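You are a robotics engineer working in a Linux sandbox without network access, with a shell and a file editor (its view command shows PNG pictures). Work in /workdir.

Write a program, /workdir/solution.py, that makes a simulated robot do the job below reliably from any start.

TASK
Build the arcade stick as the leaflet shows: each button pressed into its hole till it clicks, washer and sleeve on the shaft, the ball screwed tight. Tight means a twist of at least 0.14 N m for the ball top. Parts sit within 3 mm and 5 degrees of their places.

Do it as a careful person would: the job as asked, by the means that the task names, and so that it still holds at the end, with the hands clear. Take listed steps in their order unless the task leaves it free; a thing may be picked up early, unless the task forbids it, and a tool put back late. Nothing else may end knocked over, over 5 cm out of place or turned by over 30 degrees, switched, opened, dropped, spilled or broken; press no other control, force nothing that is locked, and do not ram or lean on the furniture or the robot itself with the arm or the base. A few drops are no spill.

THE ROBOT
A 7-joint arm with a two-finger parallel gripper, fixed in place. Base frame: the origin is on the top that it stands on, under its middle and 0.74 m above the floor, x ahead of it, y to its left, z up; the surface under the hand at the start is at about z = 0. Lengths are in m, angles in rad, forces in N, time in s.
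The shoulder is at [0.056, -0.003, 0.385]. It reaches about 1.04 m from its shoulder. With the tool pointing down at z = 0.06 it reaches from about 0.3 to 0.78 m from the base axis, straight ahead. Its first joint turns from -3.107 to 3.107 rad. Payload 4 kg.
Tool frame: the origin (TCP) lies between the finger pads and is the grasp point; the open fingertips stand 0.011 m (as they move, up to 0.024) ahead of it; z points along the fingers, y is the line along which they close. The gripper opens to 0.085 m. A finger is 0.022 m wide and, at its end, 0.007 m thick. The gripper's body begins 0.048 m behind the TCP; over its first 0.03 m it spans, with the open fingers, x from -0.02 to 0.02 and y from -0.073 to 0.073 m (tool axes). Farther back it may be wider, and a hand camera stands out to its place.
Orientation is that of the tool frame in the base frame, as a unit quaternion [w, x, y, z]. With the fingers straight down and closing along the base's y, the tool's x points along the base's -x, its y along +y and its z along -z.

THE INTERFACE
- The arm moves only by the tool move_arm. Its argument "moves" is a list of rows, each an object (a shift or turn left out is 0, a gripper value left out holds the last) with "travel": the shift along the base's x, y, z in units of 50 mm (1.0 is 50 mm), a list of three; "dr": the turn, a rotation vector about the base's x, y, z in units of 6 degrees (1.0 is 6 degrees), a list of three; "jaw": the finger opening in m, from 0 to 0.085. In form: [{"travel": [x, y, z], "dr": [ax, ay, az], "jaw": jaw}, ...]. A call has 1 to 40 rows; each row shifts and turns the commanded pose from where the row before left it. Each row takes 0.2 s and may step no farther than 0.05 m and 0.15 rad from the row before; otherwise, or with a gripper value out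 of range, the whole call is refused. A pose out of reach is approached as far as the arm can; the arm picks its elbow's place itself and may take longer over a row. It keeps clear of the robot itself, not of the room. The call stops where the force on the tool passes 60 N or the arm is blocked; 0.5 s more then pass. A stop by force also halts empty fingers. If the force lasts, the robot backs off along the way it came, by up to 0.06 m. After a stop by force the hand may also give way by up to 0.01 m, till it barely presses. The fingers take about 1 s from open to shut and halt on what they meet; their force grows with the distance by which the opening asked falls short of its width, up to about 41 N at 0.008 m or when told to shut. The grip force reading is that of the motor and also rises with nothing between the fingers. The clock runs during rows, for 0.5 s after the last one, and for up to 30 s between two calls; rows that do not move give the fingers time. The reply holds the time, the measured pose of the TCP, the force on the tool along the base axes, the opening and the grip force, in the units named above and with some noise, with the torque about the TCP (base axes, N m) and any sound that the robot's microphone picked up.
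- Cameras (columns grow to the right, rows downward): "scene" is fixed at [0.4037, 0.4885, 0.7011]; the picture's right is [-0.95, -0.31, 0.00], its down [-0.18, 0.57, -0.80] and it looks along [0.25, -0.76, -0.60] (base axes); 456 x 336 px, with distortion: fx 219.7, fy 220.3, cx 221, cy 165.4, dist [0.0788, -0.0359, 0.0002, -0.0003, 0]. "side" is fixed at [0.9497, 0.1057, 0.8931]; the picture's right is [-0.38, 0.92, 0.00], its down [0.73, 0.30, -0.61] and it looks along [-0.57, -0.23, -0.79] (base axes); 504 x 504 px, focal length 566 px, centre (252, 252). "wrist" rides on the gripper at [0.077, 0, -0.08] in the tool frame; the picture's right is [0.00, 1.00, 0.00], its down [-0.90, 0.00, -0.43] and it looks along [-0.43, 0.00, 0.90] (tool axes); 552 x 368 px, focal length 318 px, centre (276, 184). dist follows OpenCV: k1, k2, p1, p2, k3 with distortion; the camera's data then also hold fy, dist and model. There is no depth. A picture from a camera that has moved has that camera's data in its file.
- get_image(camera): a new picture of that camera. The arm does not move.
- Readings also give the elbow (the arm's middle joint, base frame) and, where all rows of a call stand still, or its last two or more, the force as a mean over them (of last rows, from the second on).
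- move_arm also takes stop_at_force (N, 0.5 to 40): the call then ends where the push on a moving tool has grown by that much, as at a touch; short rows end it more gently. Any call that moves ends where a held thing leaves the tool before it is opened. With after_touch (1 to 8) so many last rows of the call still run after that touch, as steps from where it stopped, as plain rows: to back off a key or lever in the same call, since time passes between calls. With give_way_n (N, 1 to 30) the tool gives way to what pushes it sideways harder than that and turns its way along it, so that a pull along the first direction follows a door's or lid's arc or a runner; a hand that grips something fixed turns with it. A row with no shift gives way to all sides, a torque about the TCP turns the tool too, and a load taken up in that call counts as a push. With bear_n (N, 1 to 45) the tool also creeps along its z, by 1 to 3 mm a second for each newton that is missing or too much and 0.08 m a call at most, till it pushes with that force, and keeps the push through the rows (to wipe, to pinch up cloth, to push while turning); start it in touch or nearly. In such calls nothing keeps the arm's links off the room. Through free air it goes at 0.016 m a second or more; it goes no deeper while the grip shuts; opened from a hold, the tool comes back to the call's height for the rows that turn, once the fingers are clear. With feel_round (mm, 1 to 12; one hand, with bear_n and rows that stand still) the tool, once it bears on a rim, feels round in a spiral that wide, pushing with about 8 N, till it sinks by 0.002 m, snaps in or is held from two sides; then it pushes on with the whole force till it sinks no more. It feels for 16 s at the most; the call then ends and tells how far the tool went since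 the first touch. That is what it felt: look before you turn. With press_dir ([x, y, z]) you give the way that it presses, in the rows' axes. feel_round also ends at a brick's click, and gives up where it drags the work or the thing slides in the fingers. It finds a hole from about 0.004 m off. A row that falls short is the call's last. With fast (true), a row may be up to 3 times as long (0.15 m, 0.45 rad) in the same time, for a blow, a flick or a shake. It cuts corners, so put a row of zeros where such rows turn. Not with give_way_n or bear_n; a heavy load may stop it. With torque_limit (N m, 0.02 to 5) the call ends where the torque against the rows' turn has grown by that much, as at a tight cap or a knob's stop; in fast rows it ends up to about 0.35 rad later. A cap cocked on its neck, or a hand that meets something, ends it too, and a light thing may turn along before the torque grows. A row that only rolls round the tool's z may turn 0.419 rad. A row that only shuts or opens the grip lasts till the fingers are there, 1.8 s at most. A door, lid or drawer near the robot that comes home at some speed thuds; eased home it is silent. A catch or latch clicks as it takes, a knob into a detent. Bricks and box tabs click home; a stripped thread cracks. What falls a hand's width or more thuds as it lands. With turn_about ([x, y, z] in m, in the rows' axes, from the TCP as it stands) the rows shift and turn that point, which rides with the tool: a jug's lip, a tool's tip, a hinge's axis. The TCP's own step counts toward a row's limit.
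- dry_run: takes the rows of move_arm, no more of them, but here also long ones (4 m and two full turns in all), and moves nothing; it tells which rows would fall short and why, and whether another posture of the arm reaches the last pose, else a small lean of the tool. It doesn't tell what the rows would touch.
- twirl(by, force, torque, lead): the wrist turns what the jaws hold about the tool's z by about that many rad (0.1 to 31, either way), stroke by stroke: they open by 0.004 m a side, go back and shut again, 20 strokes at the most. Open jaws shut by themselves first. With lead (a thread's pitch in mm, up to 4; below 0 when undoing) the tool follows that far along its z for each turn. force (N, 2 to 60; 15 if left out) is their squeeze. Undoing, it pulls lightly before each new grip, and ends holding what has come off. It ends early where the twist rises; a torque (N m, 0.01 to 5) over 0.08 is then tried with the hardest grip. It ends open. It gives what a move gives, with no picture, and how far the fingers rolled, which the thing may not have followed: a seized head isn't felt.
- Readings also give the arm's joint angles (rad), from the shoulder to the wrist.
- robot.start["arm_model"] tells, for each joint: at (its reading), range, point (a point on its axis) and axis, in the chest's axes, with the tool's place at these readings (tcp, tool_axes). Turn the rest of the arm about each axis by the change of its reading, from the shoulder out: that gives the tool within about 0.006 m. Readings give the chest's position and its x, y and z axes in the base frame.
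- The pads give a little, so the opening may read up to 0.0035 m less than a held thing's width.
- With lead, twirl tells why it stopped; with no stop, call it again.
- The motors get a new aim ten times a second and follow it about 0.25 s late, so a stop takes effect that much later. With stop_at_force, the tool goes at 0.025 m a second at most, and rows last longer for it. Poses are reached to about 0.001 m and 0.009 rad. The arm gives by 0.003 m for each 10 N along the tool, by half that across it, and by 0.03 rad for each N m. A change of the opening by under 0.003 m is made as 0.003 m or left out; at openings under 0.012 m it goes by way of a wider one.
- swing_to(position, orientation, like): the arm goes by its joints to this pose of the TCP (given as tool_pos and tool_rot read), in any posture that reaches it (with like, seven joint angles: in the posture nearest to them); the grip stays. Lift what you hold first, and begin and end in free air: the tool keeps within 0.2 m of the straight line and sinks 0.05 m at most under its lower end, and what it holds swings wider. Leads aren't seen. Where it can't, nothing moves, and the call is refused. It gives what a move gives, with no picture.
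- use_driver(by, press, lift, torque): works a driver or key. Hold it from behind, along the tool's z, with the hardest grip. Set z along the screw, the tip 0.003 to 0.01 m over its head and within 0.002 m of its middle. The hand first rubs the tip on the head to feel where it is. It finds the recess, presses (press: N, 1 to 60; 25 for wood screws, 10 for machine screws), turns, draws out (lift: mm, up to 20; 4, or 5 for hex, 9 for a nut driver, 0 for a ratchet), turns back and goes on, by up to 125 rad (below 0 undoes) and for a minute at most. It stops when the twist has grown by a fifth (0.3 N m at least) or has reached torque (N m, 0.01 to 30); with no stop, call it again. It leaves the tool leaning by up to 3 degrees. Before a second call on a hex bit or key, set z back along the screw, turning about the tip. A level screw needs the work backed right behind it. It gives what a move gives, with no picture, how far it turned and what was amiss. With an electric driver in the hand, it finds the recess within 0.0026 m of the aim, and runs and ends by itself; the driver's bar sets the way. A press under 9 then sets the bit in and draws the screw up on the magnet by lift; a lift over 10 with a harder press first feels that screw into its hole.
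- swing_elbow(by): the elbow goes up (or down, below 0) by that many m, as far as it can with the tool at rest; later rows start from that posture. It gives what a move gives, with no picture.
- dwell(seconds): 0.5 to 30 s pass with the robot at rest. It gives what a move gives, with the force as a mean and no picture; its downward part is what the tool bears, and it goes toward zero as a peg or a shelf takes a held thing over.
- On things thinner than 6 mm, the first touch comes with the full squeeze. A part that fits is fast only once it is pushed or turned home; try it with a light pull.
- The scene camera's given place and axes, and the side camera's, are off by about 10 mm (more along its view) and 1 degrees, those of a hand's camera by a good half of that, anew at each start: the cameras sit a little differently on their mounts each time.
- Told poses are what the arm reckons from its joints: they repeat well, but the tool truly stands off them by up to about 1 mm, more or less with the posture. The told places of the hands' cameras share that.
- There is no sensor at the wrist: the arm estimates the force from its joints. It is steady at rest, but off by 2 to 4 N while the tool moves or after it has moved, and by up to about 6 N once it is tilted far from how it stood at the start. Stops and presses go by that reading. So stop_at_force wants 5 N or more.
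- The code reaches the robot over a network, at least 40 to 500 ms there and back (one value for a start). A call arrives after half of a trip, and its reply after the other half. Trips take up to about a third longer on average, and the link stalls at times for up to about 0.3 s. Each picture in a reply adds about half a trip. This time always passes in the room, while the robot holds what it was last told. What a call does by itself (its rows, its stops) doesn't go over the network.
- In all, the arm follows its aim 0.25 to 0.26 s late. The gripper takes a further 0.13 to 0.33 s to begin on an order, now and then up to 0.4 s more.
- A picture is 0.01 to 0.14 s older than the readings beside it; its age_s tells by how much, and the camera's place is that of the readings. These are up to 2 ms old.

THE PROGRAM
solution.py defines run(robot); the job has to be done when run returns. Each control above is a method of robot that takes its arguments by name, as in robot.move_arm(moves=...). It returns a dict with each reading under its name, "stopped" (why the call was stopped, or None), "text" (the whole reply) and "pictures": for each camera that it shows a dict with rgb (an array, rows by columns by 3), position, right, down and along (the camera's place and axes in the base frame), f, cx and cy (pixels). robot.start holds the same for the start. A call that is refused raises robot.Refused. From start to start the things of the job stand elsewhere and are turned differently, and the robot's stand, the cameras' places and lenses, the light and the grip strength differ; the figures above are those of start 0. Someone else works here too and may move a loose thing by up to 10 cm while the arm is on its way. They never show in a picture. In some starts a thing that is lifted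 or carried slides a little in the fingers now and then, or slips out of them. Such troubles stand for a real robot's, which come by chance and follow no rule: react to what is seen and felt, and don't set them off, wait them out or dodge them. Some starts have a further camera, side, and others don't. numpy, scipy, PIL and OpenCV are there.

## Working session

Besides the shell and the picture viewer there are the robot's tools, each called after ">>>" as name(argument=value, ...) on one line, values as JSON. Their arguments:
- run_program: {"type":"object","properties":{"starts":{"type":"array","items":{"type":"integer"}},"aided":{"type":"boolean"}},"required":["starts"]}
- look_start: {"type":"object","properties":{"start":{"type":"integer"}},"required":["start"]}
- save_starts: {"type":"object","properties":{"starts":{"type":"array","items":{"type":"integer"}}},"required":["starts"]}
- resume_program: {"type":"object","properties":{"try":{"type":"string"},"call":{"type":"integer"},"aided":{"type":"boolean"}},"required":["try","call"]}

Start 0 reads:
time: 0.0
tool_pos: [0.3602, -0.4198, 0.3043]
tool_rot: [0.0, 0.0, 1.0, 0.0]
contact_force: [0.0, 0.0, 0.0]
torque: [0.0, 0.0, 0.0]
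gripper_width: 0.0851
grasp_force: 0.0
joint angles: [-0.908, 0.571, 0.073, 1.41, -0.042, 1.162, -2.155]
elbow: [0.196, -0.1831, 0.739]
chest position: [-0.0, 0.0, 0.3846]
chest axes: [[1.0, -0.0002, 0.0], [0.0002, 1.0, 0.0], [0.0, 0.0, 1.0]]
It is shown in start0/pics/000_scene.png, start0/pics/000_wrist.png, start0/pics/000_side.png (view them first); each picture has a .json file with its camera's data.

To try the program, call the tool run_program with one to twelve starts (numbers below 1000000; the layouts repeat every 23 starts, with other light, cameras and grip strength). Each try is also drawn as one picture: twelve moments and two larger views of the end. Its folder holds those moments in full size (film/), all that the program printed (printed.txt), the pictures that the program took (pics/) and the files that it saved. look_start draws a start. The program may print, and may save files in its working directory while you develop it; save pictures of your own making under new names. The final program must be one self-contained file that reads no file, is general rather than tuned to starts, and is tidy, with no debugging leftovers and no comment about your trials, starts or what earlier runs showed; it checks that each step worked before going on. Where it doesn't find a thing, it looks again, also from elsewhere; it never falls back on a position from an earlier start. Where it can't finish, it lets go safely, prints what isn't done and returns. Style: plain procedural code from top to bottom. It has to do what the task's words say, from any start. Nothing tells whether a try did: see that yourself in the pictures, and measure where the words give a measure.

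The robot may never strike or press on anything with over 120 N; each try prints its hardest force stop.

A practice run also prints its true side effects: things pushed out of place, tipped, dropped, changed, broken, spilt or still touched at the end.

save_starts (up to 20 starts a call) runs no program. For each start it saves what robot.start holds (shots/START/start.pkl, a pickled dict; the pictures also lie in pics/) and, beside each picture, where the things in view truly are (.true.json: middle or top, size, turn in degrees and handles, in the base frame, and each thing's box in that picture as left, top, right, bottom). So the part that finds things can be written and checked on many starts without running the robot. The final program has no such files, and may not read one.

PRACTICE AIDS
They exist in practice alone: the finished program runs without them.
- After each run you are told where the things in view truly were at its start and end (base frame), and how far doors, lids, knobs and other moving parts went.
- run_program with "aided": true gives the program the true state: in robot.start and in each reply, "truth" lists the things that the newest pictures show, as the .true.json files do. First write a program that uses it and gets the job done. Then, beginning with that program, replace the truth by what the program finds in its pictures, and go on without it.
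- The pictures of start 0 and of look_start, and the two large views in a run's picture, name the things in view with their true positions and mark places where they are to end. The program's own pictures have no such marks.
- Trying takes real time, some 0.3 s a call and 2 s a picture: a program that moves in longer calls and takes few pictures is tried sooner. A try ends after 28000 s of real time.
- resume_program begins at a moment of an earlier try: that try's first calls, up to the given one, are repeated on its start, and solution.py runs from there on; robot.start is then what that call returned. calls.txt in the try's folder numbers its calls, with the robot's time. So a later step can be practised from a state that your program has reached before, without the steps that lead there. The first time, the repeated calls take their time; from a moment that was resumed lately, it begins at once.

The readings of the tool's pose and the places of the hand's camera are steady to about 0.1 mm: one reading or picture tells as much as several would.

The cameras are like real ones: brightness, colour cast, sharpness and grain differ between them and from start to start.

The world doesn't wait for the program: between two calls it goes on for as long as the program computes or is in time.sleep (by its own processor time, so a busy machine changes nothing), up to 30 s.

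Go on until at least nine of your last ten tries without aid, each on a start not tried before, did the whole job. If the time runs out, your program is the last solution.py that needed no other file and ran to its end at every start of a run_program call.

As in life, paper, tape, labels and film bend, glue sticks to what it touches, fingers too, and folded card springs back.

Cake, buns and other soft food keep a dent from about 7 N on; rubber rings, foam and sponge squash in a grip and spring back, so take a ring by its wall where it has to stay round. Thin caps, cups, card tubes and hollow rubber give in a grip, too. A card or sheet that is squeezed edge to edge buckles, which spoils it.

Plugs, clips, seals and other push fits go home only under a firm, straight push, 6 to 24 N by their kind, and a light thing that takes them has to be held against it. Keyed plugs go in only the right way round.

```bash
cd /workdir && ls -laR . | head -50 && for f in start0/pics/*.json; do echo $f; cat $f; echo; done; nproc; free -g; python3 -c "import cv2, scipy, numpy; print(cv2.__version__, scipy.__version__, numpy.__version__)"; pip list 2>/dev/null
```

```text
.:
total 16
drwxr-xr-x  4 agent agent 4096 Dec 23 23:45 .
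drwxr-xr-x 22 root  root  4096 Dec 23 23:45 ..
drwxr-xr-x  2 agent agent 4096 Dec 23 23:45 pics
drwxr-xr-x  3 agent agent 4096 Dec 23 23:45 start0

./pics:
total 8
drwxr-xr-x 2 agent agent 4096 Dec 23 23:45 .
drwxr-xr-x 4 agent agent 4096 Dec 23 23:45 ..

./start0:
total 12
drwxr-xr-x 3 agent agent 4096 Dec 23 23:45 .
drwxr-xr-x 4 agent agent 4096 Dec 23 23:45 ..
drwxr-xr-x 2 agent agent 4096 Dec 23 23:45 pics

./start0/pics:
total 1012
drwxr-xr-x 2 agent agent   4096 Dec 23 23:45 .
drwxr-xr-x 3 agent agent   4096 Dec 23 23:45 ..
-rw-r--r-- 1 agent agent    277 Jan  1  1970 000_scene.json
-rw-r--r-- 1 agent agent 241399 Jan  1  1970 000_scene.png
-rw-r--r-- 1 agent agent    198 Jan  1  1970 000_side.json
-rw-r--r-- 1 agent agent 440468 Jan  1  1970 000_side.png
-rw-r--r-- 1 agent agent    190 Jan  1  1970 000_wrist.json
-rw-r--r-- 1 agent agent 329409 Jan  1  1970 000_wrist.png
start0/pics/000_scene.json
{"position": [0.4037, 0.4885, 0.7011], "right": [-0.9508, -0.3098, 0.0], "down": [-0.1847, 0.567, -0.8027], "along": [0.2487, -0.7633, -0.5963], "f": 219.7, "cx": 221.0, "cy": 165.4, "fy": 220.3, "dist": [0.0788, -0.0359, 0.0002, -0.0003, 0], "model": "radial", "age_s": 0.043}
start0/pics/000_side.json
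{"position": [0.9497, 0.1057, 0.8931], "right": [-0.3806, 0.9248, 0.0], "down": [0.7317, 0.3011, -0.6115], "along": [-0.5655, -0.2327, -0.7912], "f": 566.4, "cx": 252.0, "cy": 252.0, "age_s": 0.023}
start0/pics/000_wrist.json
{"position": [0.2846, -0.4203, 0.3845], "right": [0.0, 1.0, -0.0002], "down": [0.9028, 0.0001, 0.43], "along": [0.43, -0.0002, -0.9028], "f": 318.5, "cx": 276.0, "cy": 184.0, "age_s": 0.044}
2
               total        used        free      shared  buff/cache   available
Mem:               3           0           3           0           0           3
Swap:              0           0           0
4.12.0 1.16.1 2.3.5
```

View /workdir/start0/pics/000_scene.png

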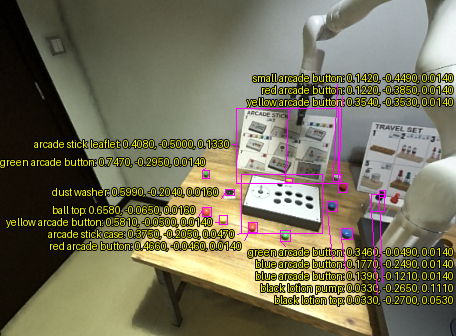

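View /workdir/start0/pics/000_wrist.png

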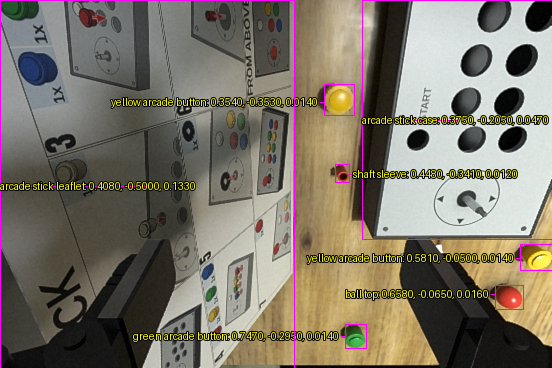

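View /workdir/start0/pics/000_side.png

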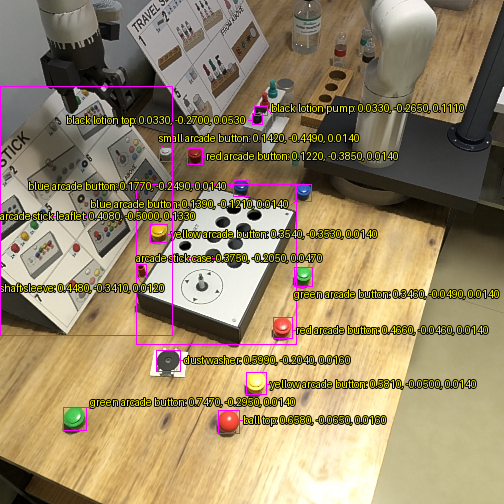

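>>> save_starts(starts=[0,1,2,3,4,5,6,7,8,9,10,11,12,13,14,15,16,17,18,19])

```text
shots/0: start.pkl, pics/000_scene.true.json, pics/000_wrist.true.json, pics/000_side.true.json
shots/1: start.pkl, pics/000_scene.true.json, pics/000_wrist.true.json, pics/000_side.true.json
shots/2: start.pkl, pics/000_scene.true.json, pics/000_wrist.true.json, pics/000_side.true.json
shots/3: start.pkl, pics/000_scene.true.json, pics/000_wrist.true.json, pics/000_side.true.json
shots/4: start.pkl, pics/000_scene.true.json, pics/000_wrist.true.json, pics/000_side.true.json
shots/5: start.pkl, pics/000_scene.true.json, pics/000_wrist.true.json, pics/000_side.true.json
shots/6: start.pkl, pics/000_scene.true.json, pics/000_wrist.true.json, pics/000_side.true.json
shots/7: start.pkl, pics/000_scene.true.json, pics/000_wrist.true.json, pics/000_side.true.json
shots/8: start.pkl, pics/000_scene.true.json, pics/000_wrist.true.json, pics/000_side.true.json
shots/9: start.pkl, pics/000_scene.true.json, pics/000_wrist.true.json, pics/000_side.true.json
shots/10: start.pkl, pics/000_scene.true.json, pics/000_wrist.true.json, pics/000_side.true.json
shots/11: start.pkl, pics/000_scene.true.json, pics/000_wrist.true.json, pics/000_side.true.json
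shots/12: start.pkl, pics/000_scene.true.json, pics/000_wrist.true.json, pics/000_side.true.json
shots/13: start.pkl, pics/000_scene.true.json, pics/000_wrist.true.json, pics/000_side.true.json
shots/14: start.pkl, pics/000_scene.true.json, pics/000_wrist.true.json, pics/000_side.true.json
shots/15: start.pkl, pics/000_scene.true.json, pics/000_wrist.true.json, pics/000_side.true.json
shots/16: start.pkl, pics/000_scene.true.json, pics/000_wrist.true.json, pics/000_side.true.json
shots/17: start.pkl, pics/000_scene.true.json, pics/000_wrist.true.json, pics/000_side.true.json
shots/18: start.pkl, pics/000_scene.true.json, pics/000_wrist.true.json, pics/000_side.true.json
shots/19: start.pkl, pics/000_scene.true.json, pics/000_wrist.true.json, pics/000_side.true.json
```

>>> save_starts(starts=[20,21,22])

```text
shots/20: start.pkl, pics/000_scene.true.json, pics/000_wrist.true.json, pics/000_side.true.json
shots/21: start.pkl, pics/000_scene.true.json, pics/000_wrist.true.json, pics/000_side.true.json
shots/22: start.pkl, pics/000_scene.true.json, pics/000_wrist.true.json, pics/000_side.true.json
```

```bash
cd /workdir && ls -R shots/0; for c in scene wrist side; do cat shots/0/pics/000_$c.true.json; echo; done; python3 -c "
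import pickle
d=pickle.load(open('shots/0/start.pkl','rb'))
for k,v in d.items():
    if k=='pictures':
        for c,p in v.items(): print(c,{a:(b if a!='rgb' else (b.shape,b.dtype)) for a,b in p.items()})
    else: print(k,repr(v))
"
```

```text
shots/0:
pics
start.pkl

shots/0/pics:
000_scene.json
000_scene.png
000_scene.true.json
000_side.json
000_side.png
000_side.true.json
000_wrist.json
000_wrist.png
000_wrist.true.json
{"time_s": 0.0, "things": [{"name": "arcade stick case", "centre": [0.375, -0.205, 0.047], "size": [0.29, 0.2, 0.094], "yaw": 180.0, "tilt": 0, "foot_top_z": [0.0, 0.094], "box": [241, 174, 322, 233]}, {"name": "dust washer", "centre": [0.599, -0.204, 0.016], "size": [0.04, 0.04, 0.003], "yaw": -71.0, "tilt": 0, "foot_top_z": [0.014, 0.017], "box": [225, 189, 234, 195]}, {"name": "shaft sleeve", "centre": [0.448, -0.341, 0.012], "size": [0.014, 0.014, 0.024], "yaw": -66.0, "tilt": 0, "foot_top_z": [0.0, 0.025]}, {"name": "red arcade button", "centre": [0.466, -0.046, 0.014], "size": [0.033, 0.033, 0.029], "yaw": -103.0, "tilt": 0, "foot_top_z": [0.0, 0.029], "box": [248, 222, 257, 232]}, {"name": "yellow arcade button", "centre": [0.581, -0.05, 0.014], "size": [0.033, 0.033, 0.029], "yaw": 109.0, "tilt": 0, "foot_top_z": [0.0, 0.029], "box": [219, 215, 227, 224]}, {"name": "green arcade button", "centre": [0.346, -0.049, 0.014], "size": [0.033, 0.033, 0.029], "yaw": -31.0, "tilt": 0, "foot_top_z": [0.0, 0.029], "box": [280, 230, 290, 241]}, {"name": "blue arcade button", "centre": [0.177, -0.249, 0.014], "size": [0.033, 0.033, 0.029], "yaw": 79.0, "tilt": 0, "foot_top_z": [0.0, 0.029], "box": [327, 201, 337, 211]}, {"name": "blue arcade button", "centre": [0.139, -0.121, 0.014], "size": [0.033, 0.033, 0.029], "yaw": -40.0, "tilt": 0, "foot_top_z":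 [0.0, 0.029], "box": [341, 228, 352, 239]}, {"name": "green arcade button", "centre": [0.747, -0.295, 0.014], "size": [0.033, 0.033, 0.029], "yaw": -176.0, "tilt": 0, "foot_top_z": [0.0, 0.029], "box": [202, 170, 209, 178]}, {"name": "yellow arcade button", "centre": [0.354, -0.353, 0.014], "size": [0.033, 0.033, 0.029], "yaw": 9.0, "tilt": 0, "foot_top_z": [0.0, 0.029], "box": [285, 178, 292, 182]}, {"name": "red arcade button", "centre": [0.122, -0.385, 0.014], "size": [0.033, 0.033, 0.029], "yaw": -145.0, "tilt": 0, "foot_top_z": [0.0, 0.029], "box": [338, 183, 347, 192]}, {"name": "small arcade button", "centre": [0.142, -0.449, 0.014], "size": [0.027, 0.027, 0.029], "yaw": 2.0, "tilt": 0, "foot_top_z": [0.0, 0.029], "box": [333, 174, 341, 181]}, {"name": "ball top", "centre": [0.658, -0.065, 0.016], "size": [0.035, 0.035, 0.032], "yaw": 111.0, "tilt": 0, "foot_top_z": [0.0, 0.032], "box": [202, 207, 211, 216]}, {"name": "arcade stick leaflet", "centre": [0.408, -0.5, 0.133], "size": [0.42, 0.193, 0.265], "yaw": -179.0, "tilt": 0, "foot_top_z": [0.0, 0.265], "box": [236, 108, 338, 183]}, {"name": "black lotion pump", "centre": [0.033, -0.265, 0.111], "handles": [[0.033, -0.27, 0.116]], "moves": "slides", "axis": [0.0, 0.0, -1.0], "now": -0.0, "shut_open": [0.0, 0.006], "box": [379, 190, 385, 197]}, {"name": "black lotion top", "centre": [0.033, -0.27, 0.053], "size": [0.023, 0.023, 0.092], "yaw": 90.0, "tilt": 0, "foot_top_z": [0.007, 0.099], "box": [371, 194, 384, 211]}]}
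{"time_s": 0.0, "things": [{"name": "arcade stick case", "centre": [0.375, -0.205, 0.047], "size": [0.29, 0.2, 0.094], "yaw": 180.0, "tilt": 0, "foot_top_z": [0.0, 0.094], "box": [362, 0, 552, 239]}, {"name": "dust washer", "centre": [0.599, -0.204, 0.016], "size": [0.04, 0.04, 0.003], "yaw": -71.0, "tilt": 0, "foot_top_z": [0.014, 0.017]}, {"name": "shaft sleeve", "centre": [0.448, -0.341, 0.012], "size": [0.014, 0.014, 0.024], "yaw": -66.0, "tilt": 0, "foot_top_z": [0.0, 0.025], "box": [335, 164, 349, 182]}, {"name": "red arcade button", "centre": [0.466, -0.046, 0.014], "size": [0.033, 0.033, 0.029], "yaw": -103.0, "tilt": 0, "foot_top_z": [0.0, 0.029]}, {"name": "yellow arcade button", "centre": [0.581, -0.05, 0.014], "size": [0.033, 0.033, 0.029], "yaw": 109.0, "tilt": 0, "foot_top_z": [0.0, 0.029], "box": [520, 244, 552, 270]}, {"name": "green arcade button", "centre": [0.346, -0.049, 0.014], "size": [0.033, 0.033, 0.029], "yaw": -31.0, "tilt": 0, "foot_top_z": [0.0, 0.029]}, {"name": "blue arcade button", "centre": [0.177, -0.249, 0.014], "size": [0.033, 0.033, 0.029], "yaw": 79.0, "tilt": 0, "foot_top_z": [0.0, 0.029]}, {"name": "blue arcade button", "centre": [0.139, -0.121, 0.014], "size": [0.033, 0.033, 0.029], "yaw": -40.0, "tilt": 0, "foot_top_z": [0.0, 0.029]}, {"name": "green arcade button", "centre": [0.747, -0.295, 0.014], "size": [0.033, 0.033, 0.029], "yaw": -176.0, "tilt": 0, "foot_top_z": [0.0, 0.029], "box": [345, 324, 366, 348]}, {"name": "yellow arcade button", "centre": [0.354, -0.353, 0.014], "size": [0.033, 0.033, 0.029], "yaw": 9.0, "tilt": 0, "foot_top_z": [0.0, 0.029], "box": [324, 84, 354, 115]}, {"name": "red arcade button", "centre": [0.122, -0.385, 0.014], "size": [0.033, 0.033, 0.029], "yaw": -145.0, "tilt": 0, "foot_top_z": [0.0, 0.029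]}, {"name": "small arcade button", "centre": [0.142, -0.449, 0.014], "size": [0.027, 0.027, 0.029], "yaw": 2.0, "tilt": 0, "foot_top_z": [0.0, 0.029]}, {"name": "ball top", "centre": [0.658, -0.065, 0.016], "size": [0.035, 0.035, 0.032], "yaw": 111.0, "tilt": 0, "foot_top_z": [0.0, 0.032], "box": [495, 285, 523, 309]}, {"name": "arcade stick leaflet", "centre": [0.408, -0.5, 0.133], "size": [0.42, 0.193, 0.265], "yaw": -179.0, "tilt": 0, "foot_top_z": [0.0, 0.265], "box": [0, 0, 294, 368]}, {"name": "black lotion pump", "centre": [0.033, -0.265, 0.111], "handles": [[0.033, -0.27, 0.116]], "moves": "slides", "axis": [0.0, 0.0, -1.0], "now": -0.0, "shut_open": [0.0, 0.006]}, {"name": "black lotion top", "centre": [0.033, -0.27, 0.053], "size": [0.023, 0.023, 0.092], "yaw": 90.0, "tilt": 0, "foot_top_z": [0.007, 0.099]}]}
{"time_s": 0.0, "things": [{"name": "arcade stick case", "centre": [0.375, -0.205, 0.047], "size": [0.29, 0.2, 0.094], "yaw": 180.0, "tilt": 0, "foot_top_z": [0.0, 0.094], "box": [136, 184, 296, 344]}, {"name": "dust washer", "centre": [0.599, -0.204, 0.016], "size": [0.04, 0.04, 0.003], "yaw": -71.0, "tilt": 0, "foot_top_z": [0.014, 0.017], "box": [156, 350, 180, 371]}, {"name": "shaft sleeve", "centre": [0.448, -0.341, 0.012], "size": [0.014, 0.014, 0.024], "yaw": -66.0, "tilt": 0, "foot_top_z": [0.0, 0.025], "box": [137, 264, 146, 277]}, {"name": "red arcade button", "centre": [0.466, -0.046, 0.014], "size": [0.033, 0.033, 0.029], "yaw": -103.0, "tilt": 0, "foot_top_z": [0.0, 0.029], "box": [273, 317, 292, 338]}, {"name": "yellow arcade button", "centre": [0.581, -0.05, 0.014], "size": [0.033, 0.033, 0.029], "yaw": 109.0, "tilt": 0, "foot_top_z": [0.0, 0.029], "box": [246, 372, 266, 394]}, {"name": "green arcade button", "centre": [0.346, -0.049, 0.014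], "size": [0.033, 0.033, 0.029], "yaw": -31.0, "tilt": 0, "foot_top_z": [0.0, 0.029], "box": [294, 267, 312, 286]}, {"name": "blue arcade button", "centre": [0.177, -0.249, 0.014], "size": [0.033, 0.033, 0.029], "yaw": 79.0, "tilt": 0, "foot_top_z": [0.0, 0.029], "box": [233, 180, 249, 196]}, {"name": "blue arcade button", "centre": [0.139, -0.121, 0.014], "size": [0.033, 0.033, 0.029], "yaw": -40.0, "tilt": 0, "foot_top_z": [0.0, 0.029], "box": [295, 184, 311, 201]}, {"name": "green arcade button", "centre": [0.747, -0.295, 0.014], "size": [0.033, 0.033, 0.029], "yaw": -176.0, "tilt": 0, "foot_top_z": [0.0, 0.029], "box": [63, 407, 86, 430]}, {"name": "yellow arcade button", "centre": [0.354, -0.353, 0.014], "size": [0.033, 0.033, 0.029], "yaw": 9.0, "tilt": 0, "foot_top_z": [0.0, 0.029], "box": [150, 224, 167, 242]}, {"name": "red arcade button", "centre": [0.122, -0.385, 0.014], "size": [0.033, 0.033, 0.029], "yaw": -145.0, "tilt": 0, "foot_top_z": [0.0, 0.029], "box": [187, 148, 202, 164]}, {"name": "small arcade button", "centre": [0.142, -0.449, 0.014], "size": [0.027, 0.027, 0.029], "yaw": 2.0, "tilt": 0, "foot_top_z": [0.0, 0.029], "box": [159, 147, 172, 161]}, {"name": "ball top", "centre": [0.658, -0.065, 0.016], "size": [0.035, 0.035, 0.032], "yaw": 111.0, "tilt": 0, "foot_top_z": [0.0, 0.032], "box": [218, 410, 239, 433]}, {"name": "arcade stick leaflet", "centre": [0.408, -0.5, 0.133], "size": [0.42, 0.193, 0.265], "yaw": -179.0, "tilt": 0, "foot_top_z": [0.0, 0.265], "box": [0, 86, 172, 335]}, {"name": "black lotion pump", "centre": [0.033, -0.265, 0.111], "handles": [[0.033, -0.27, 0.116]], "moves": "slides", "axis": [0.0, 0.0, -1.0], "now": -0.0, "shut_open": [0.0, 0.006], "box": [254, 106, 267, 115]}, {"name": "black lotion top", "centre": [0.033, -0.27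, 0.053], "size": [0.023, 0.023, 0.092], "yaw": 90.0, "tilt": 0, "foot_top_z": [0.007, 0.099], "box": [252, 113, 262, 124]}]}
stopped None
text 'time: 0.0\ntool_pos: [0.3602, -0.4198, 0.3043]\ntool_rot: [0.0, 0.0, 1.0, 0.0]\ncontact_force: [0.0, 0.0, 0.0]\ntorque: [0.0, 0.0, 0.0]\ngripper_width: 0.0851\ngrasp_force: 0.0\njoint angles: [-0.908, 0.571, 0.073, 1.41, -0.042, 1.162, -2.155]\nelbow: [0.196, -0.1831, 0.739]\nchest position: [-0.0, 0.0, 0.3846]\nchest axes: [[1.0, -0.0002, 0.0], [0.0002, 1.0, 0.0], [0.0, 0.0, 1.0]]'
time 0.0
tool_pos [0.3602, -0.4198, 0.3043]
tool_rot [0.0, 0.0, 1.0, 0.0]
contact_force [0.0, 0.0, 0.0]
torque [0.0, 0.0, 0.0]
gripper_width 0.0851
grasp_force 0.0
joint angles [-0.908, 0.571, 0.073, 1.41, -0.042, 1.162, -2.155]
elbow [0.196, -0.1831, 0.739]
chest position [-0.0, 0.0, 0.3846]
chest axes [[1.0, -0.0002, 0.0], [0.0002, 1.0, 0.0], [0.0, 0.0, 1.0]]
scene {'position': array([0.4037, 0.4885, 0.7011]), 'right': array([-0.9508, -0.3098,  0.    ]), 'down': array([-0.1847,  0.567 , -0.8027]), 'along': array([ 0.2487, -0.7633, -0.5963]), 'f': 219.7, 'cx': 221.0, 'cy': 165.4, 'fy': 220.3, 'dist': array([ 0.0788, -0.0359,  0.0002, -0.0003,  0.    ]), 'model': 'radial', 'age_s': 0.043, 'rgb': ((336, 456, 3), dtype('uint8'))}
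wrist {'position': array([ 0.2846, -0.4203,  0.3845]), 'right': array([ 0.e+00,  1.e+00, -2.e-04]), 'down': array([9.028e-01, 1.000e-04, 4.300e-01]), 'along': array([ 4.300e-01, -2.000e-04, -9.028e-01]), 'f': 318.5, 'cx': 276.0, 'cy': 184.0, 'age_s': 0.044, 'rgb': ((368, 552, 3), dtype('uint8'))}
side {'position': array([0.9497, 0.1057, 0.8931]), 'right': array([-0.3806,  0.9248,  0.    ]), 'down': array([ 0.7317,  0.3011, -0.6115]), 'along': array([-0.5655, -0.2327, -0.7912]), 'f': 566.4, 'cx': 252.0, 'cy': 252.0, 'age_s': 0.023, 'rgb': ((504, 504, 3), dtype('uint8'))}
arm_model {'at': [-0.90809, 0.57037, 0.07243, 1.41023, -0.04206, 1.16274, -2.15531], 'range': [[-3.05433, 3.05433], [-2.19911, 2.19911], [-3.05433, 3.05433], [0.03491, 2.53073], [-3.05433, 3.05433], [-2.04204, 2.04204], [-3.05433, 3.05433]], 'point': [[0.06, 0.0, -0.1283], [0.0558, -0.0033, 0.0], [0.1206, -0.0968, 0.1771], [0.1958, -0.1827, 0.3539], [0.3066, -0.3387, 0.2709], [0.3604, -0.4196, 0.2289], [0.3605, -0.4196, 0.0614]], 'axis': [[0.0, 0.0, 1.0], [0.7884, 0.6152, 0.0], [-0.3322, 0.4257, -0.8417], [0.8238, 0.5655, -0.0391], [-0.5066, 0.7654, 0.397], [0.8338, 0.5521, -0.0005], [0.0005, 0.0002, 1.0]], 'slides': [False, False, False, False, False, False, False], 'tcp': [0.3604, -0.4196, -0.0806], 'tool_axes': [[-1.0, -0.0004, 0.0005], [-0.0004, 1.0, -0.0002], [-0.0005, -0.0002, -1.0]]}
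```

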